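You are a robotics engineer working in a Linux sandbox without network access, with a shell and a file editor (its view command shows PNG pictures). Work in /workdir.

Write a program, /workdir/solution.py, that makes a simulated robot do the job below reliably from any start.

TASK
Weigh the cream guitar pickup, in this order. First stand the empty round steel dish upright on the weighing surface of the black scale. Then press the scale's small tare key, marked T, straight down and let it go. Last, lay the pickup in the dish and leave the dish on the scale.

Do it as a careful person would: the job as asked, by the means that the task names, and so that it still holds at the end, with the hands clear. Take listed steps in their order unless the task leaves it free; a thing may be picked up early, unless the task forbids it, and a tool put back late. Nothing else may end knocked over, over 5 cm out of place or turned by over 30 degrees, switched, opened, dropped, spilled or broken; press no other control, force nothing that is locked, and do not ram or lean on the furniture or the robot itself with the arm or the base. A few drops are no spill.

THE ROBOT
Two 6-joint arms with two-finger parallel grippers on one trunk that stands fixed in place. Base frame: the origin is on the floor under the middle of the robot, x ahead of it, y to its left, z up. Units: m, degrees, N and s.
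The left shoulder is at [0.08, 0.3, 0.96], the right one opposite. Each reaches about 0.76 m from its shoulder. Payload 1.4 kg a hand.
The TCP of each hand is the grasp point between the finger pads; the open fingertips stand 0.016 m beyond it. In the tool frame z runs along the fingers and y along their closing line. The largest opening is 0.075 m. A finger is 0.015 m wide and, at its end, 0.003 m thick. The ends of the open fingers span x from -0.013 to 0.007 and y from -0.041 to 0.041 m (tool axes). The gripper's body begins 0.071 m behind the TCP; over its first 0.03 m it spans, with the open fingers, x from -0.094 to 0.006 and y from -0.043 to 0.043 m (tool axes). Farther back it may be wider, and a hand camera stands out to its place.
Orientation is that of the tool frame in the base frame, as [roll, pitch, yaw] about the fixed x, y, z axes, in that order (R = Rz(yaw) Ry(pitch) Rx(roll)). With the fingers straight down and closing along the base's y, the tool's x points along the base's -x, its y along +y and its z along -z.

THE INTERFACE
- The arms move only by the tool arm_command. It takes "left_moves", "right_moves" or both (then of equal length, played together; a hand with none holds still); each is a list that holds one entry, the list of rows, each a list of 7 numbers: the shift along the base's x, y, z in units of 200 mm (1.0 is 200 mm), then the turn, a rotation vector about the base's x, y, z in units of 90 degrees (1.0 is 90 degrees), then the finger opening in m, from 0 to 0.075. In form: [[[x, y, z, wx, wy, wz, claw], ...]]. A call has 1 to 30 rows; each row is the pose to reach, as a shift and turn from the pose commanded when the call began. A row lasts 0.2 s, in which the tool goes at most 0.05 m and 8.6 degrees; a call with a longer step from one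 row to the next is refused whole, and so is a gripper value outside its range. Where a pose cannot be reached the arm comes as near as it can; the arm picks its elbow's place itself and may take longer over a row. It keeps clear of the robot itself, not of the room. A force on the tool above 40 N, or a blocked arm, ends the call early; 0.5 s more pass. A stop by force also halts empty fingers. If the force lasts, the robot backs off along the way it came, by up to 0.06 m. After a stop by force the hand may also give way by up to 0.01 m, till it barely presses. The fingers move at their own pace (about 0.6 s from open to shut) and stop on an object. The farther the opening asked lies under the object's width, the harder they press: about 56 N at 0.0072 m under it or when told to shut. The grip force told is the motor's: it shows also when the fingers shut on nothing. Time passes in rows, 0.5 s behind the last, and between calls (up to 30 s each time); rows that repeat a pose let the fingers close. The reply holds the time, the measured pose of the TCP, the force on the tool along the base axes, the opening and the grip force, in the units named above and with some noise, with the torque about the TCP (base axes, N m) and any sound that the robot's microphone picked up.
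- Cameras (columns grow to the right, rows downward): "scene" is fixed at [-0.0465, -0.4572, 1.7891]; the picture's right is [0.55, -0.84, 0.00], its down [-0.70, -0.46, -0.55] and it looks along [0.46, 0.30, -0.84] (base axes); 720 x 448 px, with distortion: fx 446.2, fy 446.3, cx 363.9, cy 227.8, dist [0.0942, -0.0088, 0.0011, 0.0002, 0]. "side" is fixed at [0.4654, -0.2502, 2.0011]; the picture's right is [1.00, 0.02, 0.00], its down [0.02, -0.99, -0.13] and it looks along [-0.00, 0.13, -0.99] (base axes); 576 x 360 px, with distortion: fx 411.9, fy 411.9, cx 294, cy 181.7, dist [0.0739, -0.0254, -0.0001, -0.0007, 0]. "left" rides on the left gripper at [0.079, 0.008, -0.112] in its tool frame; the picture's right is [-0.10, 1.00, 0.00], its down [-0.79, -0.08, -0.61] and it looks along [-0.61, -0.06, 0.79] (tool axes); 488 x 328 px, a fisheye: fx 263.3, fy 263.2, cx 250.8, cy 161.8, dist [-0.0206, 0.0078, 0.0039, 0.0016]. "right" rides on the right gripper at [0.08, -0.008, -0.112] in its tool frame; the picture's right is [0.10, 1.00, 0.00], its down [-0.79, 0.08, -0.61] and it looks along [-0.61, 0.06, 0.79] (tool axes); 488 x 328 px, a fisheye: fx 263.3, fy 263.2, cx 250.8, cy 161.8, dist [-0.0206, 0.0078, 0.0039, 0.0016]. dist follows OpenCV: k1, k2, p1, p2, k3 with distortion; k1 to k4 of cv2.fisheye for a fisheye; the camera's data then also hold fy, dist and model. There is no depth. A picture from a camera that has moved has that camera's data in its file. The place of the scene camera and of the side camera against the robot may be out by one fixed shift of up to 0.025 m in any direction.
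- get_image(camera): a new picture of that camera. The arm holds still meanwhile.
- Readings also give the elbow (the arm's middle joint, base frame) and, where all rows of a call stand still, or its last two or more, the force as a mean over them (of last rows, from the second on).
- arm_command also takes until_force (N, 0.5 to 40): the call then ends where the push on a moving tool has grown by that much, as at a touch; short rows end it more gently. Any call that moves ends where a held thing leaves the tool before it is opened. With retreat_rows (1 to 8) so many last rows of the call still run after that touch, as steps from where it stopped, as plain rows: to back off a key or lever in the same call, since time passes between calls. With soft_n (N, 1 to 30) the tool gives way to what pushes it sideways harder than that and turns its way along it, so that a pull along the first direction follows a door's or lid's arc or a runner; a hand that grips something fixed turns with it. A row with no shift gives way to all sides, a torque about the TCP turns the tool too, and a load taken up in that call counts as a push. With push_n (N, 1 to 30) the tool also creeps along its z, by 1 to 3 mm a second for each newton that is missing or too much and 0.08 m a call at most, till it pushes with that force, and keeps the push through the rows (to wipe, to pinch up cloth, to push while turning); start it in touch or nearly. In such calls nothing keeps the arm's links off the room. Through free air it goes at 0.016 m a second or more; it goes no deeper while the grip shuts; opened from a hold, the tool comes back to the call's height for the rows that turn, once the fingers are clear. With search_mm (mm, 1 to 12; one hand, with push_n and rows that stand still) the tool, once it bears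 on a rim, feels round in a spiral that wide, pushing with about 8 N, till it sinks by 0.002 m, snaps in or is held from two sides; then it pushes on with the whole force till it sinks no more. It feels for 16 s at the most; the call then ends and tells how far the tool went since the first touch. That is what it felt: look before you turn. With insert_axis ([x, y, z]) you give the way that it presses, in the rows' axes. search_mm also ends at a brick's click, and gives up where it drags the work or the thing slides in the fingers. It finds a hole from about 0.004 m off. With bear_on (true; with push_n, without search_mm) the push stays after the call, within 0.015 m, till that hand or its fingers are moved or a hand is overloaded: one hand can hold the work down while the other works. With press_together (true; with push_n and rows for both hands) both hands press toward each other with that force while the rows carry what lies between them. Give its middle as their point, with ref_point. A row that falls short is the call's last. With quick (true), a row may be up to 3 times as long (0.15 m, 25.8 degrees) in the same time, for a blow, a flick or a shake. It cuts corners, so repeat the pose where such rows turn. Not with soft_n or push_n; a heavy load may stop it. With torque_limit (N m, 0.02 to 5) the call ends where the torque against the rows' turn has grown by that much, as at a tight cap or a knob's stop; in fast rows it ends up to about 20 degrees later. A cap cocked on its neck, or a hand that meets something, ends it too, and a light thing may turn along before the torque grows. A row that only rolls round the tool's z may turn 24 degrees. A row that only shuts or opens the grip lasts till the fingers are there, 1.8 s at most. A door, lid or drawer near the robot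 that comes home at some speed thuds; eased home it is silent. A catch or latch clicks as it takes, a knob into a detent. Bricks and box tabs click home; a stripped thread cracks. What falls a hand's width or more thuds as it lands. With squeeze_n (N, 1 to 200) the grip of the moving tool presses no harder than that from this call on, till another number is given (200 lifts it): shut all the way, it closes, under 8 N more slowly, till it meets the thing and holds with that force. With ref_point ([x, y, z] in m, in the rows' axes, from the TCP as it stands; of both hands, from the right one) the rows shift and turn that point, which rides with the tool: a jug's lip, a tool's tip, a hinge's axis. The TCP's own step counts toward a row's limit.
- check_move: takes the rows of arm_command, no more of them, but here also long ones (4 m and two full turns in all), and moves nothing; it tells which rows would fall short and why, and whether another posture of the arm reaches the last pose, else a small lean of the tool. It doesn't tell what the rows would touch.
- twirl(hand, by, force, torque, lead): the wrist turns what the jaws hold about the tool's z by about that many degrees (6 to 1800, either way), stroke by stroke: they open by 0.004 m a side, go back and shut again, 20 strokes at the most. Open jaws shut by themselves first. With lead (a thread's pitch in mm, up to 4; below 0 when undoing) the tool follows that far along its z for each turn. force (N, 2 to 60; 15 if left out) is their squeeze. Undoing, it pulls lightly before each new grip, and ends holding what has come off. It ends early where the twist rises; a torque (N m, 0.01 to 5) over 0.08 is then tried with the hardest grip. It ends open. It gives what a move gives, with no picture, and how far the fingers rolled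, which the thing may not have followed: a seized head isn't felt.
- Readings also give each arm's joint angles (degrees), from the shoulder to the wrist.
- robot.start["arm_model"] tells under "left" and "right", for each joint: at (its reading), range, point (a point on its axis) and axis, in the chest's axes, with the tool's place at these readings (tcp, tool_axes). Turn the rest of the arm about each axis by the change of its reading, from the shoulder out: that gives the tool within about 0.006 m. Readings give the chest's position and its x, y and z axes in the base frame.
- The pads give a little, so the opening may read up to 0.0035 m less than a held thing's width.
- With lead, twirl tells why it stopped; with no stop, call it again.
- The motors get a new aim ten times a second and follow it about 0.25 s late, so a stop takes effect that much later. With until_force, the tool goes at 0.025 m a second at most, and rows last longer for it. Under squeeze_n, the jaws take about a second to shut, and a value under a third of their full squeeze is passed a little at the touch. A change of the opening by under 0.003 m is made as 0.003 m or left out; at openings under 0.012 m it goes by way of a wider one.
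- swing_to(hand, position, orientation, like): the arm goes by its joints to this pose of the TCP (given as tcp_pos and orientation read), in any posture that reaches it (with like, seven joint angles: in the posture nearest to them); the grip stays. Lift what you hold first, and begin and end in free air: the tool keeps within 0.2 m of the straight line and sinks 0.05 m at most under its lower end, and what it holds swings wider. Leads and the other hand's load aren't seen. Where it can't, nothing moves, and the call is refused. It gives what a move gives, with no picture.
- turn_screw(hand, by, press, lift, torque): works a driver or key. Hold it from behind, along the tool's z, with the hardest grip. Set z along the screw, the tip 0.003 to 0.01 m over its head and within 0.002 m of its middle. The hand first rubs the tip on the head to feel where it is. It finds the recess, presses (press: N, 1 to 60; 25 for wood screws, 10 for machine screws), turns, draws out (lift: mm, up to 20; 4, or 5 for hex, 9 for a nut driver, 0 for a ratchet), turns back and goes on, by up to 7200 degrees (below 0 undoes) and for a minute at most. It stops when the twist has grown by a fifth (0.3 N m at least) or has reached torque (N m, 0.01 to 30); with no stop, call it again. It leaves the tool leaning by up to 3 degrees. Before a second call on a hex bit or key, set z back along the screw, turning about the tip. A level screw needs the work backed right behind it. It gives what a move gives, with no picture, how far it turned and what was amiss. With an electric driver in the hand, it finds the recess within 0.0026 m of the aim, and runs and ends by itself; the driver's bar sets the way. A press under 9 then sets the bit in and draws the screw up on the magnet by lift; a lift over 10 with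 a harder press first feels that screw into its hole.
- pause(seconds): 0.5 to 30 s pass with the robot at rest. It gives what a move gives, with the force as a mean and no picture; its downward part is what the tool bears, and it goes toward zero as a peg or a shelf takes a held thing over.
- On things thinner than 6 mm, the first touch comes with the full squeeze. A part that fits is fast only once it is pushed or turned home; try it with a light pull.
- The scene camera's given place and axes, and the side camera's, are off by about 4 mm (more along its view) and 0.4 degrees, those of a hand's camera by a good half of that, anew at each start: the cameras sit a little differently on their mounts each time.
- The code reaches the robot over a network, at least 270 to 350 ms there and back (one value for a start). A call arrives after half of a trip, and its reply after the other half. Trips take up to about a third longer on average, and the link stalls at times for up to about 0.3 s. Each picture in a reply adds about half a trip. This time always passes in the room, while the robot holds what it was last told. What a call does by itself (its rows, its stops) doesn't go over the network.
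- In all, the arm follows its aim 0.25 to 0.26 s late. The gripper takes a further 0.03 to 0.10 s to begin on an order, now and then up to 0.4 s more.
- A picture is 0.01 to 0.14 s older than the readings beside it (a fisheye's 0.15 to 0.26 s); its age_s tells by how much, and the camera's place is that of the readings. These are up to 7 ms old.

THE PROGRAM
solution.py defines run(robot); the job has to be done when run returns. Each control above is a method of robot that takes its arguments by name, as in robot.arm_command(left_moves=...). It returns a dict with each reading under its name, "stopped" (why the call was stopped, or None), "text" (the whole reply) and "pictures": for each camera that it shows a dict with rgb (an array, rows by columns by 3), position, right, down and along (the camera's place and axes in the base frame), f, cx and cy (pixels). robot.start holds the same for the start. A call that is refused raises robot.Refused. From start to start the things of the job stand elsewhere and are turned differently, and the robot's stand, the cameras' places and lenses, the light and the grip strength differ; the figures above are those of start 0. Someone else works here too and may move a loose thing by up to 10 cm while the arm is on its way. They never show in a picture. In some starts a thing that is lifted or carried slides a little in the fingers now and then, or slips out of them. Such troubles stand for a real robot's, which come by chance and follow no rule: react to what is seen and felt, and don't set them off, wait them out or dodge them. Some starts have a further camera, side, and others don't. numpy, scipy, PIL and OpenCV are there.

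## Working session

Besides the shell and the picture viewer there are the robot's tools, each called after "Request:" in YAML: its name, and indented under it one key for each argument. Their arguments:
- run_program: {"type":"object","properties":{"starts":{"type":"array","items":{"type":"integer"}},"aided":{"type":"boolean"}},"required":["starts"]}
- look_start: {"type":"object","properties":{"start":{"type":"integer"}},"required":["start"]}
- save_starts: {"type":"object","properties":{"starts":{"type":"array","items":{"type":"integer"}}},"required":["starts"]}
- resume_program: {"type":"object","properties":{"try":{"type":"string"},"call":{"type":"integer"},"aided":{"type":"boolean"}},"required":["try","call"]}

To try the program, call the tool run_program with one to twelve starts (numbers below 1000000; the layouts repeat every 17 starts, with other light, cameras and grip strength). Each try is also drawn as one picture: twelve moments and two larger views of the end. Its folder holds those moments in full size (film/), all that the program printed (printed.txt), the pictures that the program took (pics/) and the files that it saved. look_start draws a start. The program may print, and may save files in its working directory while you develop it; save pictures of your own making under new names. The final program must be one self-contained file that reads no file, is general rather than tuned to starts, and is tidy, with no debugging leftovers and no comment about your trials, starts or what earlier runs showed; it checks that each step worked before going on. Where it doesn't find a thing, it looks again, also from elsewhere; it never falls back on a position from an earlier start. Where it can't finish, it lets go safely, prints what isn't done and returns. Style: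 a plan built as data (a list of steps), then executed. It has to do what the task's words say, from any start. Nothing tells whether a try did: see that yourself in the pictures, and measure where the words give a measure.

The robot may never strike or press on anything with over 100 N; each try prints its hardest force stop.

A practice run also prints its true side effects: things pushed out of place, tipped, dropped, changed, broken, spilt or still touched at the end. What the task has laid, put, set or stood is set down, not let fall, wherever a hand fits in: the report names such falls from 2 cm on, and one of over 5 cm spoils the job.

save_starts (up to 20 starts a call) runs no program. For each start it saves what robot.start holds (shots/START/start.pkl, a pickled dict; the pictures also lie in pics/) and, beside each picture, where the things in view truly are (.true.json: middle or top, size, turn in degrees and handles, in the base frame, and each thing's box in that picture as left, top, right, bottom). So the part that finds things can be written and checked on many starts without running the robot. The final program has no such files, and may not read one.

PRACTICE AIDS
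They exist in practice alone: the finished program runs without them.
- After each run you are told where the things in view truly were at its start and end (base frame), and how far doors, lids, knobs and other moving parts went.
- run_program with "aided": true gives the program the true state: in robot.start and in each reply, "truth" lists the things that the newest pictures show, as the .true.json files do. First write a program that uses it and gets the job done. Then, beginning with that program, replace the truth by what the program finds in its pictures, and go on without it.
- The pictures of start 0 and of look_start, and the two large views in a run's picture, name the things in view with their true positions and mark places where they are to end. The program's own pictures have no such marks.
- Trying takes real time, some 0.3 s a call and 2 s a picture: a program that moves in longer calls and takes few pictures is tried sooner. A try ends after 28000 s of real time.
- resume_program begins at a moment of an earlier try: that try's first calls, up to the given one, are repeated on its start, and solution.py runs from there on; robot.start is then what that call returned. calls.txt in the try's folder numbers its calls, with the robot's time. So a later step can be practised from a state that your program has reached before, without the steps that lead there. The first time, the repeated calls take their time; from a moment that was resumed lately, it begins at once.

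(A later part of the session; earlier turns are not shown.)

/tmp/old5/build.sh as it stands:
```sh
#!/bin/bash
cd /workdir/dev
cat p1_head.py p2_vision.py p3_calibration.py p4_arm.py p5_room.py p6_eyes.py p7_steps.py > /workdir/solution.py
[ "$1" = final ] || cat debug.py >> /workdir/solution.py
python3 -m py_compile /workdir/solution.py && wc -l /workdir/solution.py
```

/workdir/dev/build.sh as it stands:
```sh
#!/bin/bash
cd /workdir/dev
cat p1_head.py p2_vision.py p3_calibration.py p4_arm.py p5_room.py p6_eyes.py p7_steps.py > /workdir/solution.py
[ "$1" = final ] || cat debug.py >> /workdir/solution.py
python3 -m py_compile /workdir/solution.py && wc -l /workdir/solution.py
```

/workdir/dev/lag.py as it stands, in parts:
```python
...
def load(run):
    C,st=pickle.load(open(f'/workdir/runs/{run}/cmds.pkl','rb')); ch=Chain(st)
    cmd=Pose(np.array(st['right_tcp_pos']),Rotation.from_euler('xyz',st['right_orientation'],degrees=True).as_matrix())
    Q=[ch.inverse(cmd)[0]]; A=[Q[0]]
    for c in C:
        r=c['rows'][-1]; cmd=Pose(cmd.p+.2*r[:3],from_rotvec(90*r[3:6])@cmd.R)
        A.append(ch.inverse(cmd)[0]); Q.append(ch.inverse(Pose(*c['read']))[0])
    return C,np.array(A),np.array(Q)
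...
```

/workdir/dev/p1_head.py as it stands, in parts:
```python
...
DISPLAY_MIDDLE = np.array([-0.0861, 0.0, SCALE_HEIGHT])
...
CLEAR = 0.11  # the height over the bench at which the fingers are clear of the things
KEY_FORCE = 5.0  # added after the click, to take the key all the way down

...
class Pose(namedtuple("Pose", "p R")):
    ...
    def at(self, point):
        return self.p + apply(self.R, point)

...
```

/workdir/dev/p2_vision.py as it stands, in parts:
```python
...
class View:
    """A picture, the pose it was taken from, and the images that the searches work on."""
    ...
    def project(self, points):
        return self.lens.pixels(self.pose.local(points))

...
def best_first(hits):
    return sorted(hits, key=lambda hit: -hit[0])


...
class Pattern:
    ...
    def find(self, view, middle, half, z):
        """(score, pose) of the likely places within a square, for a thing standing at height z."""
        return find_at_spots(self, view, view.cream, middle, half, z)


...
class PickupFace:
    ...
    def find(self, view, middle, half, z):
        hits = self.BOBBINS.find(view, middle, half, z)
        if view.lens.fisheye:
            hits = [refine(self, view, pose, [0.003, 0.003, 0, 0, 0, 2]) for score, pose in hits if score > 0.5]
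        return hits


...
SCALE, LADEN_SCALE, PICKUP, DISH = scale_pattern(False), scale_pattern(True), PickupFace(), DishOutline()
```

Request:
run_program:
  starts: [4009,4010,4011,4012,4013,4014,4015,4016]
  aided: false

```text
start 4009: the program ran to its end; ended at 200 s after 83 calls; force stops 0; side effects: none; picture: runs/038_start4009/film.png
truly, at the start (base frame, m): steel parts dish middle [0.628, -0.487, 0.921], turned 10.0 degrees; bench scale pan top [0.608, -0.062, 0.918], turned -90.0 degrees; bench scale tare button middle [0.504, -0.117, 0.919], slid to -0.0 (shut 0.0, open 0.002); cream humbucker pickup middle [0.628, -0.232, 0.909], turned -87.0 degrees; parts dish top [0.628, -0.487, 0.914], turned 10.0 degrees; bench scale middle [0.59, -0.062, 0.909], turned -90.0 degrees
truly, at the end (base frame, m): steel parts dish middle [0.607, -0.066, 0.939], turned 53.0 degrees; bench scale pan top [0.608, -0.062, 0.918], turned -90.0 degrees; bench scale tare button middle [0.504, -0.117, 0.919], slid to -0.0 (shut 0.0, open 0.002); cream humbucker pickup middle [0.611, -0.066, 0.941], turned -66.0 degrees; parts dish top [0.607, -0.066, 0.932], turned 53.0 degrees; bench scale middle [0.59, -0.062, 0.909], turned -90.0 degrees; amber control knob middle [0.795, -0.362, 0.993], turned -180.0 degrees; black control knob middle [0.794, -0.265, 0.993], turned -180.0 degrees; third second parts cabinet drawer middle [0.813, -0.361, 1.002], slid to 0.0 (shut 0.0, open 0.125); second second parts cabinet drawer middle [0.813, -0.361, 1.075], slid to 0.0 (shut 0.0, open 0.125); third left parts cabinet drawer middle [0.813, -0.264, 1.002], slid to 0.0 (shut 0.0, open 0.125); second left parts cabinet drawer middle [0.813, -0.264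, 1.075], slid to 0.0 (shut 0.0, open 0.125); bottom second parts cabinet drawer middle [0.813, -0.361, 0.929], slid to 0.0 (shut 0.0, open 0.125); top second parts cabinet drawer middle [0.813, -0.361, 1.148], slid to 0.0 (shut 0.0, open 0.125); third third parts cabinet drawer middle [0.813, -0.458, 1.002], slid to 0.0 (shut 0.0, open 0.125); second third parts cabinet drawer middle [0.813, -0.458, 1.075], slid to 0.0 (shut 0.0, open 0.125)
truly, parts that move: bench scale tare button slides from 0 (shut) to 2 (open) mm: -0 at the start, -0 to 2 on the way, -0 at the end; third second parts cabinet drawer slides from 0 (shut) to 125 (open) mm: 0 at the start, 0 to 0 on the way, 0 at the end; second second parts cabinet drawer slides from 0 (shut) to 125 (open) mm: 0 at the start, 0 to 0 on the way, 0 at the end; third left parts cabinet drawer slides from 0 (shut) to 125 (open) mm: 0 at the start, 0 to 0 on the way, 0 at the end; second left parts cabinet drawer slides from 0 (shut) to 125 (open) mm: 0 at the start, 0 to 0 on the way, 0 at the end; bottom second parts cabinet drawer slides from 0 (shut) to 125 (open) mm: 0 at the start, 0 to 0 on the way, 0 at the end; third third parts cabinet drawer slides from 0 (shut) to 125 (open) mm: 0 at the start, 0 to 0 on the way, 0 at the end; bottom left parts cabinet drawer slides from 0 (shut) to 125 (open) mm: 0 at the start, 0 to 0 on the way, 0 at the end
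Done: the pickup lies in the dish on the tared scale.

start 4010: the program ran to its end; ended at 197 s after 78 calls; force stops 0; side effects: none; picture: runs/038_start4010/film.png
truly, at the start (base frame, m): steel parts dish middle [0.629, -0.303, 0.921], turned -45.0 degrees; bench scale pan top [0.608, 0.011, 0.918], turned -90.0 degrees; bench scale tare button middle [0.504, -0.044, 0.919], slid to -0.0 (shut 0.0, open 0.002); cream humbucker pickup middle [0.694, -0.154, 0.909], turned -167.0 degrees; parts dish top [0.629, -0.303, 0.914], turned -45.0 degrees; bench scale middle [0.59, 0.011, 0.909], turned -90.0 degrees; bottom left parts cabinet drawer middle [0.813, -0.264, 0.929], slid to 0.0 (shut 0.0, open 0.125); bottom second parts cabinet drawer middle [0.813, -0.361, 0.929], slid to 0.0 (shut 0.0, open 0.125); third left parts cabinet drawer middle [0.813, -0.264, 1.002], slid to 0.0 (shut 0.0, open 0.125); third second parts cabinet drawer middle [0.813, -0.361, 1.002], slid to 0.0 (shut 0.0, open 0.125); right cupboard door middle [0.457, -0.425, 0.47], turned to 0.0 degrees (shut 0.0, open 105.0); tremolo spring middle [0.8, -0.482, 0.916], turned -171.0 degrees; spare bridge post middle [0.8, -0.459, 0.995], turned -171.0 degrees; tremolo spring middle [0.812, -0.458, 0.916], turned -180.0 degrees; bottom third parts cabinet drawer middle [0.813, -0.458, 0.929], slid to 0.0 (shut 0.0, open 0.125); spare bridge post middle [0.812, -0.435, 0.995], turned 180.0 degrees
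truly, at the end (base frame, m): steel parts dish middle [0.609, 0.009, 0.939], turned -5.0 degrees; bench scale pan top [0.608, 0.011, 0.918], turned -90.0 degrees; bench scale tare button middle [0.504, -0.044, 0.919], slid to -0.0 (shut 0.0, open 0.002); cream humbucker pickup middle [0.61, 0.005, 0.941], turned -150.0 degrees; parts dish top [0.609, 0.009, 0.932], turned -5.0 degrees; bench scale middle [0.59, 0.011, 0.909], turned -90.0 degrees; amber control knob middle [0.795, -0.362, 0.993], turned -180.0 degrees; third second parts cabinet drawer middle [0.813, -0.361, 1.002], slid to 0.0 (shut 0.0, open 0.125); second second parts cabinet drawer middle [0.813, -0.361, 1.075], slid to 0.0 (shut 0.0, open 0.125); third left parts cabinet drawer middle [0.813, -0.264, 1.002], slid to 0.0 (shut 0.0, open 0.125); second left parts cabinet drawer middle [0.813, -0.264, 1.075], slid to 0.0 (shut 0.0, open 0.125); bottom second parts cabinet drawer middle [0.813, -0.361, 0.929], slid to 0.0 (shut 0.0, open 0.125); third third parts cabinet drawer middle [0.813, -0.458, 1.002], slid to 0.0 (shut 0.0, open 0.125); top second parts cabinet drawer middle [0.813, -0.361, 1.148], slid to 0.0 (shut 0.0, open 0.125); second third parts cabinet drawer middle [0.813, -0.458, 1.075], slid to 0.0 (shut 0.0, open 0.125); bottom left parts cabinet drawer middle [0.813, -0.264, 0.929], slid to 0.0 (shut 0.0, open 0.125)
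truly, parts that move: bench scale tare button slides from 0 (shut) to 2 (open) mm: -0 at the start, -0 to 1.6 on the way, -0 at the end; bottom left parts cabinet drawer slides from 0 (shut) to 125 (open) mm: 0 at the start, 0 to 0 on the way, 0 at the end; bottom second parts cabinet drawer slides from 0 (shut) to 125 (open) mm: 0 at the start, 0 to 0 on the way, 0 at the end; third left parts cabinet drawer slides from 0 (shut) to 125 (open) mm: 0 at the start, 0 to 0 on the way, 0 at the end; third second parts cabinet drawer slides from 0 (shut) to 125 (open) mm: 0 at the start, 0 to 0 on the way, 0 at the end; right cupboard door turns from 0 (shut) to 105 (open) degrees: 0 at the start, 0 to 0 on the way, 0 at the end; bottom third parts cabinet drawer slides from 0 (shut) to 125 (open) mm: 0 at the start, 0 to 0 on the way, 0 at the end; second left parts cabinet drawer slides from 0 (shut) to 125 (open) mm: 0 at the start, 0 to 0 on the way, 0 at the end
Done: the pickup lies in the dish on the tared scale.

start 4011: the program ran to its end; ended at 267 s after 102 calls; force stops 0; side effects: none; picture: runs/038_start4011/film.png
truly, at the start (base frame, m): steel parts dish middle [0.57, -0.362, 0.921], turned -96.0 degrees; bench scale pan top [0.664, -0.02, 0.918], turned -90.0 degrees; bench scale tare button middle [0.56, -0.075, 0.919], slid to -0.0 (shut 0.0, open 0.002); cream humbucker pickup middle [0.693, -0.285, 0.909], turned 90.0 degrees; parts dish top [0.57, -0.362, 0.914], turned -96.0 degrees; bench scale middle [0.646, -0.02, 0.909], turned -90.0 degrees
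truly, at the end (base frame, m): steel parts dish middle [0.664, -0.022, 0.939], turned -95.0 degrees; bench scale pan top [0.664, -0.02, 0.918], turned -90.0 degrees; bench scale tare button middle [0.56, -0.075, 0.919], slid to -0.0 (shut 0.0, open 0.002); cream humbucker pickup middle [0.665, -0.022, 0.941], turned 115.0 degrees; parts dish top [0.664, -0.022, 0.932], turned -95.0 degrees; amber control knob middle [0.795, -0.362, 0.993], turned -180.0 degrees; black control knob middle [0.794, -0.265, 0.993], turned -180.0 degrees; bench scale middle [0.646, -0.02, 0.909], turned -90.0 degrees; third second parts cabinet drawer middle [0.813, -0.361, 1.002], slid to 0.0 (shut 0.0, open 0.125); second second parts cabinet drawer middle [0.813, -0.361, 1.075], slid to 0.0 (shut 0.0, open 0.125); third left parts cabinet drawer middle [0.813, -0.264, 1.002], slid to 0.0 (shut 0.0, open 0.125); second left parts cabinet drawer middle [0.813, -0.264, 1.075], slid to 0.0 (shut 0.0, open 0.125); bottom second parts cabinet drawer middle [0.813, -0.361, 0.929], slid to 0.0 (shut 0.0, open 0.125); third third parts cabinet drawer middle [0.813, -0.458, 1.002], slid to 0.0 (shut 0.0, open 0.125); second third parts cabinet drawer middle [0.813, -0.458, 1.075], slid to 0.0 (shut 0.0, open 0.125); top second parts cabinet drawer middle [0.813, -0.361, 1.148], slid to 0.0 (shut 0.0, open 0.125)
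truly, parts that move: bench scale tare button slides from 0 (shut) to 2 (open) mm: -0 at the start, -0 to 2 on the way, -0 at the end; third second parts cabinet drawer slides from 0 (shut) to 125 (open) mm: 0 at the start, 0 to 0 on the way, 0 at the end; second second parts cabinet drawer slides from 0 (shut) to 125 (open) mm: 0 at the start, 0 to 0 on the way, 0 at the end; third left parts cabinet drawer slides from 0 (shut) to 125 (open) mm: 0 at the start, 0 to 0 on the way, 0 at the end; second left parts cabinet drawer slides from 0 (shut) to 125 (open) mm: 0 at the start, 0 to 0 on the way, 0 at the end; bottom second parts cabinet drawer slides from 0 (shut) to 125 (open) mm: 0 at the start, 0 to 0 on the way, 0 at the end; third third parts cabinet drawer slides from 0 (shut) to 125 (open) mm: 0 at the start, 0 to 0 on the way, 0 at the end; bottom left parts cabinet drawer slides from 0 (shut) to 125 (open) mm: 0 at the start, 0 to 0 on the way, 0 at the end
Done: the pickup lies in the dish on the tared scale.

start 4012: the program ran to its end; ended at 207 s after 80 calls; force stops 0; side effects: none; picture: runs/038_start4012/film.png
truly, at the start (base frame, m): steel parts dish middle [0.529, -0.377, 0.921], turned -102.0 degrees; bench scale pan top [0.608, 0.03, 0.918], turned -90.0 degrees; bench scale tare button middle [0.504, -0.025, 0.919], slid to -0.0 (shut 0.0, open 0.002); cream humbucker pickup middle [0.644, -0.17, 0.909], turned 64.0 degrees; parts dish top [0.529, -0.377, 0.914], turned -102.0 degrees; bench scale middle [0.59, 0.03, 0.909], turned -90.0 degrees
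truly, at the end (base frame, m): steel parts dish middle [0.609, 0.029, 0.939], turned -19.0 degrees; bench scale pan top [0.608, 0.03, 0.918], turned -90.0 degrees; bench scale tare button middle [0.504, -0.025, 0.919], slid to -0.0 (shut 0.0, open 0.002); cream humbucker pickup middle [0.61, 0.026, 0.941], turned 117.0 degrees; parts dish top [0.609, 0.029, 0.932], turned -19.0 degrees; bench scale middle [0.59, 0.03, 0.909], turned -90.0 degrees; amber control knob middle [0.795, -0.362, 0.993], turned -180.0 degrees; potentiometer middle [0.794, -0.362, 1.073], turned 180.0 degrees; potentiometer middle [0.794, -0.265, 1.073], turned 180.0 degrees; black control knob middle [0.794, -0.265, 0.993], turned -180.0 degrees; neck screw middle [0.778, -0.268, 0.915], turned -171.0 degrees; third second parts cabinet drawer middle [0.813, -0.361, 1.002], slid to 0.0 (shut 0.0, open 0.125); second second parts cabinet drawer middle [0.813, -0.361, 1.075], slid to 0.0 (shut 0.0, open 0.125); spare bridge post middle [0.8, -0.459, 0.995], turned -171.0 degrees; third left parts cabinet drawer middle [0.813, -0.264, 1.002], slid to 0.0 (shut 0.0, open 0.125); second left parts cabinet drawer middle [0.813, -0.264, 1.075], slid to 0.0 (shut 0.0, open 0.125)
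truly, parts that move: bench scale tare button slides from 0 (shut) to 2 (open) mm: -0 at the start, -0 to 2 on the way, -0 at the end; third second parts cabinet drawer slides from 0 (shut) to 125 (open) mm: 0 at the start, 0 to 0 on the way, 0 at the end; second second parts cabinet drawer slides from 0 (shut) to 125 (open) mm: 0 at the start, 0 to 0 on the way, 0 at the end; third left parts cabinet drawer slides from 0 (shut) to 125 (open) mm: 0 at the start, 0 to 0 on the way, 0 at the end; second left parts cabinet drawer slides from 0 (shut) to 125 (open) mm: 0 at the start, 0 to 0 on the way, 0 at the end; bottom left parts cabinet drawer slides from 0 (shut) to 125 (open) mm: 0 at the start, 0 to 0 on the way, 0 at the end; top left parts cabinet drawer slides from 0 (shut) to 125 (open) mm: 0 at the start, 0 to 0 on the way, 0 at the end; bottom second parts cabinet drawer slides from 0 (shut) to 125 (open) mm: 0 at the start, 0 to 0 on the way, 0 at the end
Done: the pickup lies in the dish on the tared scale.

start 4013: the program ran to its end; ended at 213 s after 86 calls; force stops 0; side effects: none; picture: runs/038_start4013/film.png
truly, at the start (base frame, m): steel parts dish middle [0.636, -0.367, 0.921], turned -14.0 degrees; bench scale pan top [0.608, 0.016, 0.918], turned -90.0 degrees; bench scale tare button middle [0.504, -0.039, 0.919], slid to -0.0 (shut 0.0, open 0.002); cream humbucker pickup middle [0.687, -0.21, 0.909], turned 98.0 degrees; parts dish top [0.636, -0.367, 0.914], turned -14.0 degrees; bench scale middle [0.59, 0.016, 0.909], turned -90.0 degrees
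truly, at the end (base frame, m): steel parts dish middle [0.606, 0.017, 0.939], turned 35.0 degrees; bench scale pan top [0.608, 0.016, 0.918], turned -90.0 degrees; bench scale tare button middle [0.504, -0.039, 0.919], slid to -0.0 (shut 0.0, open 0.002); cream humbucker pickup middle [0.616, 0.024, 0.941], turned 121.0 degrees; parts dish top [0.606, 0.017, 0.932], turned 35.0 degrees; bench scale middle [0.59, 0.016, 0.909], turned -90.0 degrees; amber control knob middle [0.795, -0.362, 0.993], turned -180.0 degrees; potentiometer middle [0.794, -0.362, 1.073], turned 180.0 degrees; potentiometer middle [0.794, -0.265, 1.073], turned 180.0 degrees; black control knob middle [0.794, -0.265, 0.993], turned -180.0 degrees; third second parts cabinet drawer middle [0.813, -0.361, 1.002], slid to 0.0 (shut 0.0, open 0.125); spare bridge post middle [0.8, -0.459, 0.995], turned -171.0 degrees; second second parts cabinet drawer middle [0.813, -0.361, 1.075], slid to 0.0 (shut 0.0, open 0.125); third left parts cabinet drawer middle [0.813, -0.264, 1.002], slid to 0.0 (shut 0.0, open 0.125); bottom second parts cabinet drawer middle [0.813, -0.361, 0.929], slid to 0.0 (shut 0.0, open 0.125); second left parts cabinet drawer middle [0.813, -0.264, 1.075], slid to 0.0 (shut 0.0, open 0.125)
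truly, parts that move: bench scale tare button slides from 0 (shut) to 2 (open) mm: -0 at the start, -0 to 2 on the way, -0 at the end; third second parts cabinet drawer slides from 0 (shut) to 125 (open) mm: 0 at the start, 0 to 0 on the way, 0 at the end; second second parts cabinet drawer slides from 0 (shut) to 125 (open) mm: 0 at the start, 0 to 0 on the way, 0 at the end; third left parts cabinet drawer slides from 0 (shut) to 125 (open) mm: 0 at the start, 0 to 0 on the way, 0 at the end; second left parts cabinet drawer slides from 0 (shut) to 125 (open) mm: 0 at the start, 0 to 0 on the way, 0 at the end; bottom second parts cabinet drawer slides from 0 (shut) to 125 (open) mm: 0 at the start, 0 to 0 on the way, 0 at the end; bottom left parts cabinet drawer slides from 0 (shut) to 125 (open) mm: 0 at the start, 0 to 0 on the way, 0 at the end; top left parts cabinet drawer slides from 0 (shut) to 125 (open) mm: 0 at the start, 0 to 0 on the way, 0 at the end
Done: the pickup lies in the dish on the tared scale.

start 4014: the program ran to its end; ended at 229 s after 90 calls; force stops 0; side effects: none; picture: runs/038_start4014/film.png
truly, at the start (base frame, m): steel parts dish middle [0.537, -0.455, 0.921], turned 104.0 degrees; bench scale pan top [0.608, -0.138, 0.918], turned -90.0 degrees; bench scale tare button middle [0.504, -0.193, 0.919], slid to -0.0 (shut 0.0, open 0.002); cream humbucker pickup middle [0.596, -0.29, 0.909], turned -56.0 degrees; parts dish top [0.537, -0.455, 0.914], turned 104.0 degrees
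truly, at the end (base frame, m): steel parts dish middle [0.608, -0.141, 0.939], turned 143.0 degrees; bench scale pan top [0.608, -0.138, 0.918], turned -90.0 degrees; bench scale tare button middle [0.504, -0.193, 0.919], slid to -0.0 (shut 0.0, open 0.002); cream humbucker pickup middle [0.606, -0.142, 0.941], turned 17.0 degrees; parts dish top [0.608, -0.141, 0.932], turned 143.0 degrees; bench scale middle [0.59, -0.138, 0.909], turned -90.0 degrees; amber control knob middle [0.795, -0.362, 0.993], turned -180.0 degrees; black control knob middle [0.794, -0.265, 0.993], turned -180.0 degrees; third second parts cabinet drawer middle [0.813, -0.361, 1.002], slid to 0.0 (shut 0.0, open 0.125); second second parts cabinet drawer middle [0.813, -0.361, 1.075], slid to 0.0 (shut 0.0, open 0.125); third left parts cabinet drawer middle [0.813, -0.264, 1.002], slid to 0.0 (shut 0.0, open 0.125); second left parts cabinet drawer middle [0.813, -0.264, 1.075], slid to 0.0 (shut 0.0, open 0.125); bottom second parts cabinet drawer middle [0.813, -0.361, 0.929], slid to 0.0 (shut 0.0, open 0.125); third third parts cabinet drawer middle [0.813, -0.458, 1.002], slid to 0.0 (shut 0.0, open 0.125); top second parts cabinet drawer middle [0.813, -0.361, 1.148], slid to 0.0 (shut 0.0, open 0.125); second third parts cabinet drawer middle [0.813, -0.458, 1.075], slid to 0.0 (shut 0.0, open 0.125)
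truly, parts that move: bench scale tare button slides from 0 (shut) to 2 (open) mm: -0 at the start, -0 to 2 on the way, -0 at the end; third second parts cabinet drawer slides from 0 (shut) to 125 (open) mm: 0 at the start, 0 to 0 on the way, 0 at the end; second second parts cabinet drawer slides from 0 (shut) to 125 (open) mm: 0 at the start, 0 to 0 on the way, 0 at the end; third left parts cabinet drawer slides from 0 (shut) to 125 (open) mm: 0 at the start, 0 to 0 on the way, 0 at the end; second left parts cabinet drawer slides from 0 (shut) to 125 (open) mm: 0 at the start, 0 to 0 on the way, 0 at the end; bottom second parts cabinet drawer slides from 0 (shut) to 125 (open) mm: 0 at the start, 0 to 0 on the way, 0 at the end; third third parts cabinet drawer slides from 0 (shut) to 125 (open) mm: 0 at the start, 0 to 0 on the way, 0 at the end; bottom left parts cabinet drawer slides from 0 (shut) to 125 (open) mm: 0 at the start, 0 to 0 on the way, 0 at the end
Trying to lay the pickup in the dish: the move ended early: stopped in row 6 (right hand): the held thing left the tool; the commanded pose is now the measured one.
Done: the pickup lies in the dish on the tared scale.

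start 4015: the program ran to its end; ended at 205 s after 83 calls; force stops 0; side effects: none; picture: runs/038_start4015/film.png
truly, at the start (base frame, m): steel parts dish middle [0.589, -0.345, 0.921], turned 10.0 degrees; bench scale pan top [0.608, 0.019, 0.918], turned -90.0 degrees; bench scale tare button middle [0.504, -0.036, 0.919], slid to -0.0 (shut 0.0, open 0.002); cream humbucker pickup middle [0.532, -0.194, 0.909], turned 104.0 degrees; parts dish top [0.589, -0.345, 0.914], turned 10.0 degrees; bench scale middle [0.59, 0.019, 0.909], turned -90.0 degrees
truly, at the end (base frame, m): steel parts dish middle [0.609, 0.018, 0.939], turned 67.0 degrees; bench scale pan top [0.608, 0.019, 0.918], turned -90.0 degrees; bench scale tare button middle [0.504, -0.036, 0.919], slid to -0.0 (shut 0.0, open 0.002); cream humbucker pickup middle [0.611, 0.016, 0.941], turned 120.0 degrees; parts dish top [0.609, 0.018, 0.932], turned 67.0 degrees; bench scale middle [0.59, 0.019, 0.909], turned -90.0 degrees; amber control knob middle [0.795, -0.362, 0.993], turned -180.0 degrees; black control knob middle [0.794, -0.265, 0.993], turned -180.0 degrees; third second parts cabinet drawer middle [0.813, -0.361, 1.002], slid to 0.0 (shut 0.0, open 0.125); second second parts cabinet drawer middle [0.813, -0.361, 1.075], slid to 0.0 (shut 0.0, open 0.125); third left parts cabinet drawer middle [0.813, -0.264, 1.002], slid to 0.0 (shut 0.0, open 0.125); second left parts cabinet drawer middle [0.813, -0.264, 1.075], slid to 0.0 (shut 0.0, open 0.125); bottom second parts cabinet drawer middle [0.813, -0.361, 0.929], slid to 0.0 (shut 0.0, open 0.125); third third parts cabinet drawer middle [0.813, -0.458, 1.002], slid to 0.0 (shut 0.0, open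 0.125); second third parts cabinet drawer middle [0.813, -0.458, 1.075], slid to 0.0 (shut 0.0, open 0.125); top second parts cabinet drawer middle [0.813, -0.361, 1.148], slid to 0.0 (shut 0.0, open 0.125)
truly, parts that move: bench scale tare button slides from 0 (shut) to 2 (open) mm: -0 at the start, -0 to 2 on the way, -0 at the end; third second parts cabinet drawer slides from 0 (shut) to 125 (open) mm: 0 at the start, 0 to 0 on the way, 0 at the end; second second parts cabinet drawer slides from 0 (shut) to 125 (open) mm: 0 at the start, 0 to 0 on the way, 0 at the end; third left parts cabinet drawer slides from 0 (shut) to 125 (open) mm: 0 at the start, 0 to 0 on the way, 0 at the end; second left parts cabinet drawer slides from 0 (shut) to 125 (open) mm: 0 at the start, 0 to 0 on the way, 0 at the end; bottom second parts cabinet drawer slides from 0 (shut) to 125 (open) mm: 0 at the start, 0 to 0 on the way, 0 at the end; third third parts cabinet drawer slides from 0 (shut) to 125 (open) mm: 0 at the start, 0 to 0 on the way, 0 at the end; bottom left parts cabinet drawer slides from 0 (shut) to 125 (open) mm: 0 at the start, 0 to 0 on the way, 0 at the end
Done: the pickup lies in the dish on the tared scale.

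start 4016: the program ran to its end; ended at 200 s after 76 calls; force stops 0; side effects: none; picture: runs/038_start4016/film.png
truly, at the start (base frame, m): steel parts dish middle [0.614, -0.358, 0.921], turned 29.0 degrees; bench scale pan top [0.572, -0.02, 0.918], turned -90.0 degrees; bench scale tare button middle [0.468, -0.075, 0.919], slid to -0.0 (shut 0.0, open 0.002); cream humbucker pickup middle [0.501, -0.218, 0.909], turned 178.0 degrees; parts dish top [0.614, -0.358, 0.914], turned 29.0 degrees; bench scale middle [0.554, -0.02, 0.909], turned -90.0 degrees
truly, at the end (base frame, m): steel parts dish middle [0.574, -0.016, 0.939], turned 74.0 degrees; bench scale pan top [0.572, -0.02, 0.918], turned -90.0 degrees; bench scale tare button middle [0.468, -0.075, 0.919], slid to -0.0 (shut 0.0, open 0.002); cream humbucker pickup middle [0.574, -0.017, 0.941], turned -151.0 degrees; parts dish top [0.574, -0.016, 0.932], turned 74.0 degrees; bench scale middle [0.554, -0.02, 0.909], turned -90.0 degrees; potentiometer middle [0.794, -0.362, 1.073], turned 180.0 degrees; amber control knob middle [0.795, -0.362, 0.993], turned -180.0 degrees; potentiometer middle [0.794, -0.265, 1.073], turned 180.0 degrees; black control knob middle [0.794, -0.265, 0.993], turned -180.0 degrees; third second parts cabinet drawer middle [0.813, -0.361, 1.002], slid to 0.0 (shut 0.0, open 0.125); second second parts cabinet drawer middle [0.813, -0.361, 1.075], slid to 0.0 (shut 0.0, open 0.125); third left parts cabinet drawer middle [0.813, -0.264, 1.002], slid to 0.0 (shut 0.0, open 0.125); second left parts cabinet drawer middle [0.813, -0.264, 1.075], slid to 0.0 (shut 0.0, open 0.125); bottom second parts cabinet drawer middle [0.813, -0.361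, 0.929], slid to 0.0 (shut 0.0, open 0.125); third third parts cabinet drawer middle [0.813, -0.458, 1.002], slid to 0.0 (shut 0.0, open 0.125)
truly, parts that move: bench scale tare button slides from 0 (shut) to 2 (open) mm: -0 at the start, -0 to 2 on the way, -0 at the end; third second parts cabinet drawer slides from 0 (shut) to 125 (open) mm: 0 at the start, 0 to 0 on the way, 0 at the end; second second parts cabinet drawer slides from 0 (shut) to 125 (open) mm: 0 at the start, 0 to 0 on the way, 0 at the end; third left parts cabinet drawer slides from 0 (shut) to 125 (open) mm: 0 at the start, 0 to 0 on the way, 0 at the end; second left parts cabinet drawer slides from 0 (shut) to 125 (open) mm: 0 at the start, 0 to 0 on the way, 0 at the end; bottom second parts cabinet drawer slides from 0 (shut) to 125 (open) mm: 0 at the start, 0 to 0 on the way, 0 at the end; third third parts cabinet drawer slides from 0 (shut) to 125 (open) mm: 0 at the start, 0 to 0 on the way, 0 at the end; bottom left parts cabinet drawer slides from 0 (shut) to 125 (open) mm: 0 at the start, 0 to 0 on the way, 0 at the end
Done: the pickup lies in the dish on the tared scale.
```

View /workdir/runs/037_start4004/film.png

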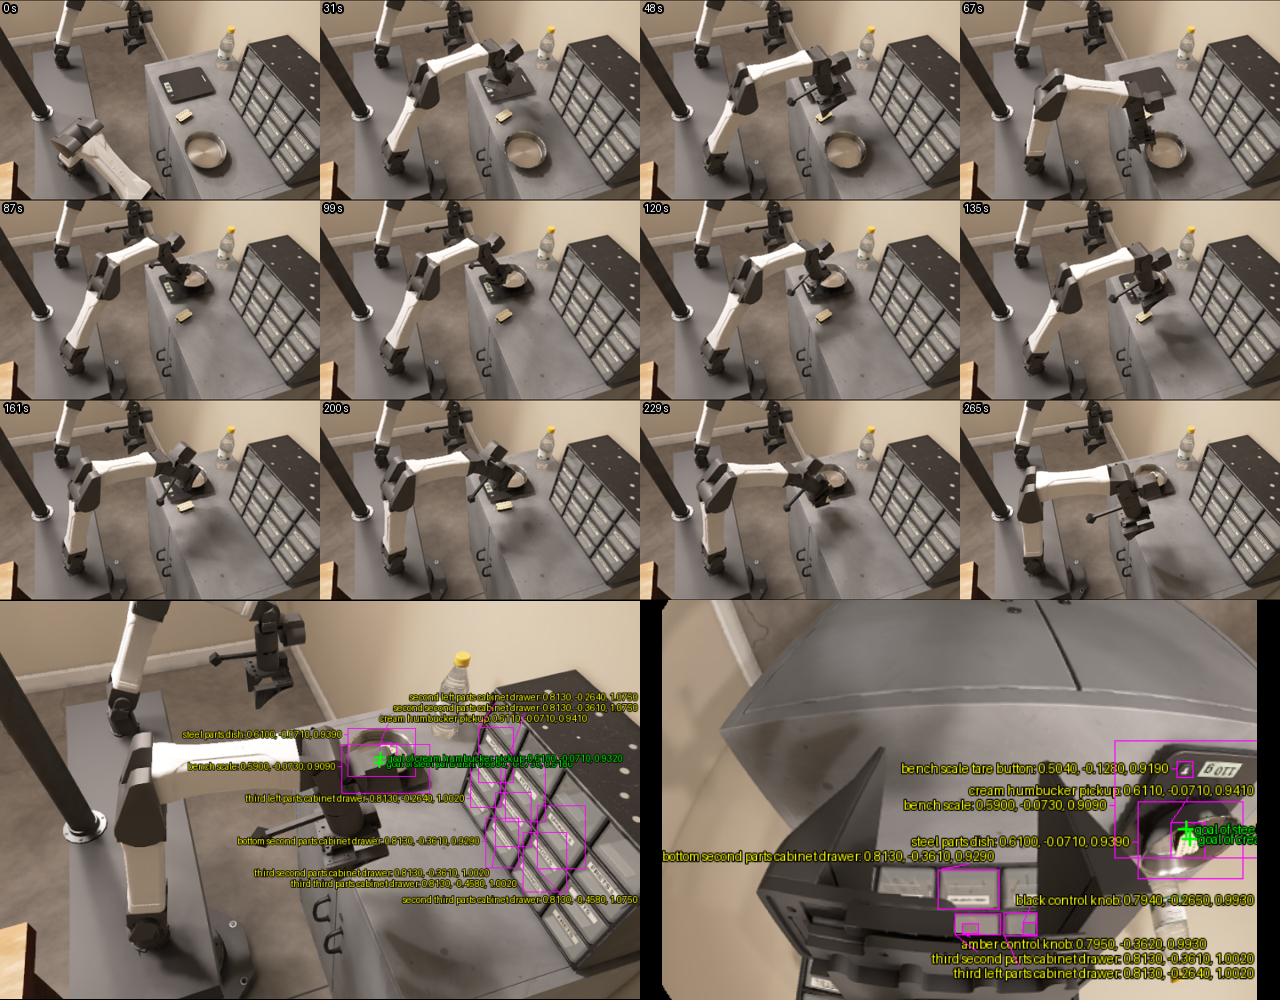

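```bash
cd /workdir/dev; cat > t_final.py <<'EOF'
from lib import *
import json
rows=[]
runs=sorted(glob.glob('/workdir/runs/'+sys.argv[1]))
for d in runs:
    ims=[]
    files=sorted(glob.glob(d+'/pics/*_right.png'))[1:]
    crops=[]
    for f in files:
        pic=json.load(open(f[:-4]+'.json')); pic['rgb']=cv2.imread(f)[...,::-1]
        v=View(pic)
        hs=best_first(h for z in (0.88,0.9,0.92) for h in LADEN_SCALE.find(v,np.array([.5,-.05]),0.13,z))
        if not hs or hs[0][0]<0.7: continue
        p=hs[0][1]; a,b=np.meshgrid(np.linspace(.04,-.04,96),np.linspace(.02,-.02,48))
        uv=v.project(p.at(DISPLAY_MIDDLE+np.stack([b,a,0*a],-1)))
        im=cv2.remap(np.ascontiguousarray(pic['rgb'][...,::-1]),uv.astype(np.float32),None,cv2.INTER_CUBIC)
        cv2.putText(im,os.path.basename(f)[:3],(0,9),0,.33,(0,255,255),1); crops.append(im)
    crops=crops[-13:]
    head=np.zeros((48,50,3),np.uint8); cv2.putText(head,d[-4:],(2,28),0,.5,(255,255,255),1)
    rows.append(np.hstack([head]+[np.zeros((48,96,3),np.uint8)]*(13-len(crops))+crops))
cv2.imwrite('/workdir/view/displays.png',np.vstack(rows))
EOF
python3 t_final.py "03[78]_*"
```

```text
(no output)
```

View /workdir/view/displays.png

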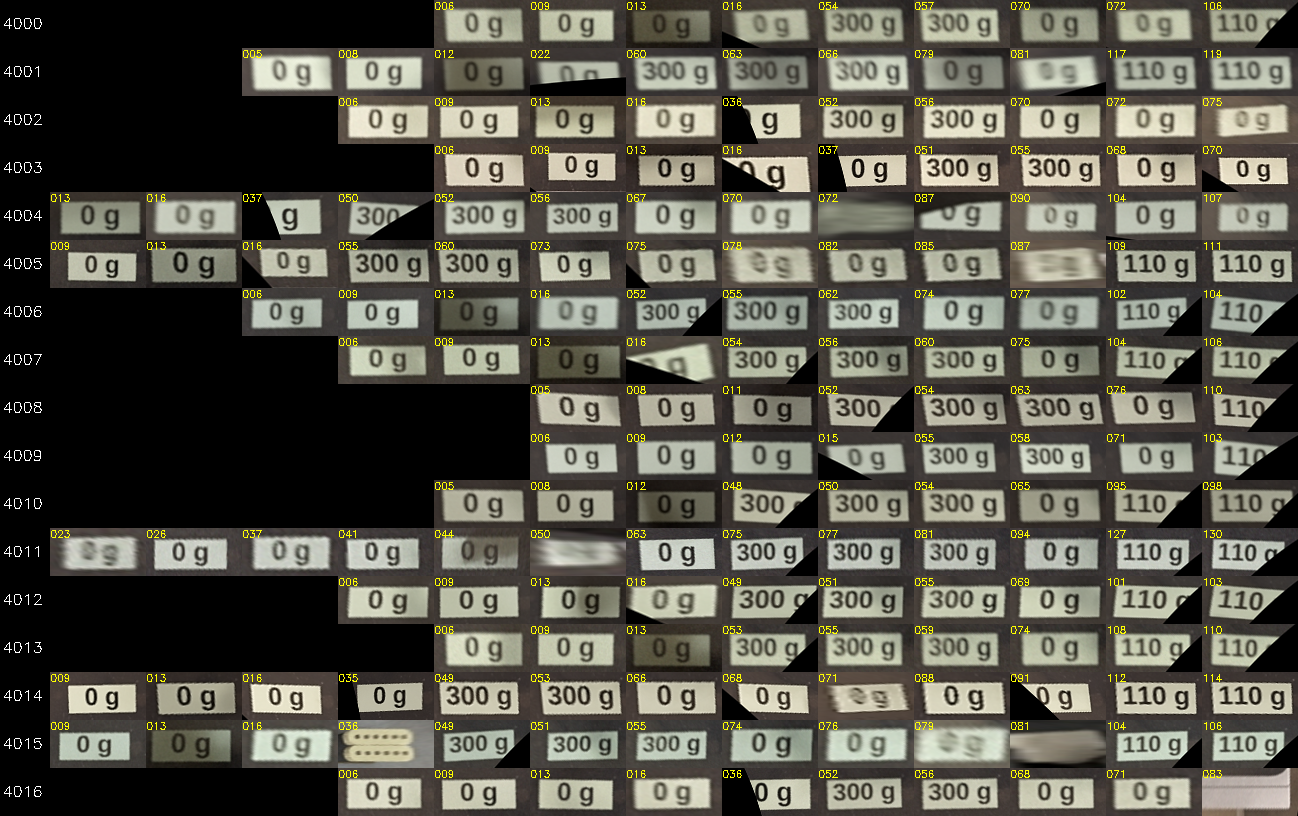

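```bash
cd /workdir/dev; cp /workdir/solution.py /workdir/dev/final_17of17.py; ./build.sh
```

```text
1633 /workdir/solution.py
```

Request:
run_program:
  starts: [4010]
  aided: true

```text
start 4010: the program ran to its end; ended at 224 s after 93 calls; force stops 0; side effects: none; picture: runs/039_start4010/film.png
truly, at the start (base frame, m): steel parts dish middle [0.629, -0.303, 0.921], turned -45.0 degrees; bench scale pan top [0.608, 0.011, 0.918], turned -90.0 degrees; bench scale tare button middle [0.504, -0.044, 0.919], slid to -0.0 (shut 0.0, open 0.002); cream humbucker pickup middle [0.694, -0.154, 0.909], turned -167.0 degrees; parts dish top [0.629, -0.303, 0.914], turned -45.0 degrees; bench scale middle [0.59, 0.011, 0.909], turned -90.0 degrees; bottom left parts cabinet drawer middle [0.813, -0.264, 0.929], slid to 0.0 (shut 0.0, open 0.125); bottom second parts cabinet drawer middle [0.813, -0.361, 0.929], slid to 0.0 (shut 0.0, open 0.125); third left parts cabinet drawer middle [0.813, -0.264, 1.002], slid to 0.0 (shut 0.0, open 0.125); third second parts cabinet drawer middle [0.813, -0.361, 1.002], slid to 0.0 (shut 0.0, open 0.125); right cupboard door middle [0.457, -0.425, 0.47], turned to 0.0 degrees (shut 0.0, open 105.0); tremolo spring middle [0.8, -0.482, 0.916], turned -171.0 degrees; spare bridge post middle [0.8, -0.459, 0.995], turned -171.0 degrees; tremolo spring middle [0.812, -0.458, 0.916], turned -180.0 degrees; bottom third parts cabinet drawer middle [0.813, -0.458, 0.929], slid to 0.0 (shut 0.0, open 0.125); spare bridge post middle [0.812, -0.435, 0.995], turned 180.0 degrees
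truly, at the end (base frame, m): steel parts dish middle [0.611, 0.013, 0.939], turned 7.0 degrees; bench scale pan top [0.608, 0.011, 0.918], turned -90.0 degrees; bench scale tare button middle [0.504, -0.044, 0.919], slid to -0.0 (shut 0.0, open 0.002); cream humbucker pickup middle [0.613, 0.012, 0.941], turned -150.0 degrees; parts dish top [0.611, 0.013, 0.932], turned 7.0 degrees; bench scale middle [0.59, 0.011, 0.909], turned -90.0 degrees; amber control knob middle [0.795, -0.362, 0.993], turned -180.0 degrees; third second parts cabinet drawer middle [0.813, -0.361, 1.002], slid to 0.0 (shut 0.0, open 0.125); second second parts cabinet drawer middle [0.813, -0.361, 1.075], slid to 0.0 (shut 0.0, open 0.125); third left parts cabinet drawer middle [0.813, -0.264, 1.002], slid to 0.0 (shut 0.0, open 0.125); second left parts cabinet drawer middle [0.813, -0.264, 1.075], slid to 0.0 (shut 0.0, open 0.125); bottom second parts cabinet drawer middle [0.813, -0.361, 0.929], slid to 0.0 (shut 0.0, open 0.125); third third parts cabinet drawer middle [0.813, -0.458, 1.002], slid to 0.0 (shut 0.0, open 0.125); top second parts cabinet drawer middle [0.813, -0.361, 1.148], slid to 0.0 (shut 0.0, open 0.125); second third parts cabinet drawer middle [0.813, -0.458, 1.075], slid to 0.0 (shut 0.0, open 0.125); bottom left parts cabinet drawer middle [0.813, -0.264, 0.929], slid to 0.0 (shut 0.0, open 0.125)
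truly, parts that move: bench scale tare button slides from 0 (shut) to 2 (open) mm: -0 at the start, -0 to 2 on the way, -0 at the end; bottom left parts cabinet drawer slides from 0 (shut) to 125 (open) mm: 0 at the start, 0 to 0 on the way, 0 at the end; bottom second parts cabinet drawer slides from 0 (shut) to 125 (open) mm: 0 at the start, 0 to 0 on the way, 0 at the end; third left parts cabinet drawer slides from 0 (shut) to 125 (open) mm: 0 at the start, 0 to 0 on the way, 0 at the end; third second parts cabinet drawer slides from 0 (shut) to 125 (open) mm: 0 at the start, 0 to 0 on the way, 0 at the end; right cupboard door turns from 0 (shut) to 105 (open) degrees: 0 at the start, 0 to 0 on the way, 0 at the end; bottom third parts cabinet drawer slides from 0 (shut) to 125 (open) mm: 0 at the start, 0 to 0 on the way, 0 at the end; second left parts cabinet drawer slides from 0 (shut) to 125 (open) mm: 0 at the start, 0 to 0 on the way, 0 at the end
Trying to lay the pickup in the dish: the move ended early: stopped in row 8 (right hand): the held thing left the tool; the commanded pose is now the measured one.
Done: the pickup lies in the dish on the tared scale.
```

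```bash
cd /workdir/dev; ./build.sh final; cmp /workdir/solution.py final_17of17.py; sed -n '/== press_key/,/== move_pickup/p' /workdir/runs/039_start4010/dbg.txt | cut -c1-190; for r in /workdir/runs/036_*; do echo $r; sed -n '/== press_key/,/== move_pickup/p' $r/dbg.txt | grep -B2 -A1 click | cut -c1-120; done
```

```text
1537 /workdir/solution.py
== press_key
  #39 t107 n3 g[ 489.9  -19.6 1010.1] e[ 1.1 -1.  -3.8] a0.4 F[3.4 1.7 2.2] gap 74.4/0   
LOOK #40 scale_seen True weight True q [ 0.  -0.7  1.2  1.5  0.8 -1.6] scale [583.7   9.3 901.9] -0.0 slack [ 0.9 -0.6  0.3]
SPOT scale [583.7   9.3 901.9] -0.0 score 0.63  ERR [0. 0. 0.] yaw -90.0 true tilt 0
  #41 t110 n2 g[487.4 -51.5 989.5] e[-0.3  0.7 -0.4] a0.2 F[-6.2 -5.4 -5.1] gap 0.0/43   
  #42 t112 n5 g[496.2 -46.4 964.5] e[-1.   0.3 -0. ] a0.1 F[-2.  -0.2 -0.1] gap 0.0/44   
 settle 1.1 trim [0. 0. 0. 0. 0. 0.] q [30.3 45.1 45.5 64.3 89.3  1.8]
LOOK #43 scale_seen True weight True q [-0.  -0.8  1.3  1.4  0.8 -1.6] scale [584.    8.4 902.2] -0.1 slack [0.  1.2 0.2]
  #44 t115 n4 g[496.5 -47.2 954.9] e[-1.   0.9 -3.1] a0.3 F[6.2 3.7 2. ] gap 0.0/43   
  #45 t117 n1 g[496.5 -47.2 954.9] e[-0.3 -0.7 -0.7] a0.3 F[-1.7  0.2 -1.5] gap 0.0/43   
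 settle 1.1 trim [-0.1 -0.  -0.6  0.4  0.  -0.2] q [30.  44.7 48.7 62.  89.4  1.5]
  #46 t118 n2 g[496.5 -47.2 947.9] e[0.8 0.5 2.1] a0.2 F[4.  2.2 1.7] gap 0.0/43   
  #47 t120 n1 g[496.5 -47.2 947.9] e[-0.1 -0.5 -1.5] a0.3 F[5.8 3.1 2. ] gap 0.0/43   
 settle 1.5 trim [-0.1 -0.2  0.2 -0.   0.1 -0.1] q [30.  44.2 51.3 59.8 89.5  1.5]
  #48 t122 n4 g[496.5 -47.2 943.9] e[-1.  -1.  -2.2] a0.5 F[-1.  -0.4 -1.3] gap 0.0/43   
  #49 t124 n3 g[496.5 -47.2 939.9] e[-0.3 -0.   0.6] a0.3 F[5.2 3.6 2.4] gap 0.0/43   
  #50 t125 n3 g[496.5 -47.2 935.9] e[-0.2 -0.6  3.9] a0.2 F[3.4 2.3 1.8] gap 0.0/43   heard: click
  #51 t127 n3 g[496.5 -47.2 935.9] e[-0.8 -0.8  0.6] a0.3 F[3.2 2.2 9.6] gap 0.0/43   
  #52 t130 n5 g[496.5 -47.2 964.9] e[-0.4 -0.8 -0.4] a0.2 F[-5.4 -3.1 -2.2] gap 0.0/43   
  #53 t132 n4 g[ 471.4  -32.5 1030.7] e[-1.4 -1.3 -3.2] a0.7 F[4.4 2.9 2.1] gap 75.0/0   
LOOK #54 scale_seen True weight False q [ 0.  -0.9  1.3  1.5  0.8 -1.5] scale [583.4   8.9 903. ] -0.1 slack [ 0.6 -1.1 -0. ]
SPOT scale [583.4   8.9 903. ] -0.1 score 0.66  ERR [0. 0. 0.] yaw -90.0 true tilt 0
== move_pickup
/workdir/runs/036_start193
  #52 t133 n6 g[490.  -33.1 944.9] e[ 0.1  0.1 -1.8] a0.3 F[4.3 3.2 0.2] gap 0.0/39   
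  #53 t135 n4 g[490.  -33.1 940.9] e[0.7 0.3 1.3] a0.3 F[1.7 1.4 2.1] gap 0.0/38   
  #54 t137 n3 g[490.  -33.1 936.9] e[ 1.1 -0.1  2.5] a0.5 F[8.5 5.4 5.5] gap 0.0/38   heard: click
  #55 t138 n3 g[490.  -33.1 936.9] e[0.3 0.8 1.1] a0.3 F[-4.4 -2.9  4.3] gap 0.0/39   
/workdir/runs/036_start194
  #44 t123 n4 g[ 507.8 -113.7  944.4] e[ 0.6 -0.  -1.2] a0.1 F[5.9 2.9 1.3] gap 0.0/39   
  #45 t124 n3 g[ 507.8 -113.7  940.4] e[ 0.1 -0.3  1. ] a0.2 F[6.7 3.7 2.4] gap 0.0/39   
  #46 t127 n7 g[ 507.8 -113.7  936.4] e[ 0.5 -0.6  2.8] a0.1 F[1.7 0.3 4.3] gap 0.0/39   heard: click, click
  #47 t129 n2 g[ 507.8 -113.7  936.4] e[-0. -1.  2.] a0.4 F[-4.1 -1.2  4.2] gap 0.0/39   
/workdir/runs/036_start195
 settle 1.8 trim [-0.1 -0.1 -0.3  0.2 -0.2 -0.1] q [21.9 42.8 53.1 67.4 89.1  1.2]
  #46 t123 n4 g[ 490.3 -127.7  939.6] e[-0.2 -0.6  1.4] a0.2 F[5.4 1.  1.2] gap 0.0/44   
  #47 t125 n7 g[ 490.3 -127.7  935.6] e[0.5 1.  0.6] a0.3 F[4.6 2.3 2.9] gap 0.0/43   heard: click
  #48 t127 n2 g[ 490.4 -127.8  935.6] e[ 0.1  1.1 -0.6] a0.2 F[-7.1 -2.9  2.3] gap 0.0/44   
/workdir/runs/036_start196
  #50 t132 n7 g[ 508.2 -126.2  940.1] e[1.5 0.9 3.1] a0.5 F[1.  0.9 1.7] gap 0.0/41   
  #51 t134 n6 g[ 508.2 -126.2  936.1] e[2.3 0.9 5.1] a0.7 F[4.8 2.5 3. ] gap 0.0/41   
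  #52 t136 n4 g[ 508.2 -126.2  932.1] e[2.2 1.  7.3] a1.1 F[-0.3  0.5  3.1] gap 0.0/41   heard: click
  #53 t138 n3 g[ 508.2 -126.2  932.1] e[1.5 1.3 6.2] a0.9 F[-0.4  1.   8.1] gap 0.0/41   
/workdir/runs/036_start197
  #47 t125 n3 g[ 490.9 -169.7  944.7] e[-0.7 -0.5 -0. ] a0.2 F[0.8 1.5 1.6] gap 0.0/46   
 settle 0.9 trim [-0.  -0.6  0.6 -0.4  0.  -0.2] q [16.8 38.3 60.2 63.9 90.1  0.8]
  #48 t127 n4 g[ 490.9 -169.7  940.7] e[-1.4 -0.3 -3. ] a0.4 F[7.2 2.3 3.2] gap 0.0/46   heard: click
  #49 t129 n2 g[ 490.9 -169.6  940.7] e[-1.1 -1.6 -4.7] a0.6 F[0.8 0.8 3.6] gap 0.0/46   
/workdir/runs/036_start198
  #48 t125 n5 g[511.  -41.1 944.3] e[-0.7  0.7  2.3] a0.1 F[4.8 3.7 1.5] gap 0.0/42   
  #49 t127 n3 g[511.  -41.1 940.3] e[ 0.  -0.3  1.8] a0.2 F[5.9 3.2 2.6] gap 0.0/42   
  #50 t129 n3 g[511.  -41.2 936.3] e[-0.4  0.1  4. ] a0.3 F[7.6 3.6 4.1] gap 0.0/43   heard: click
  #51 t131 n3 g[511.  -41.2 936.3] e[-0.8  0.4  2.4] a0.2 F[-2.4  0.4  7.2] gap 0.0/42   
```

```bash
cd /workdir/dev; sed -i 's/^KEY_FORCE = 5.0 /KEY_FORCE = 8.0 /' p1_head.py; ./build.sh final; diff /workdir/solution.py final_17of17.py
```

```text
1537 /workdir/solution.py
65c65
< KEY_FORCE = 8.0  # added after the click, to take the key all the way down
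---
> KEY_FORCE = 5.0  # added after the click, to take the key all the way down
```

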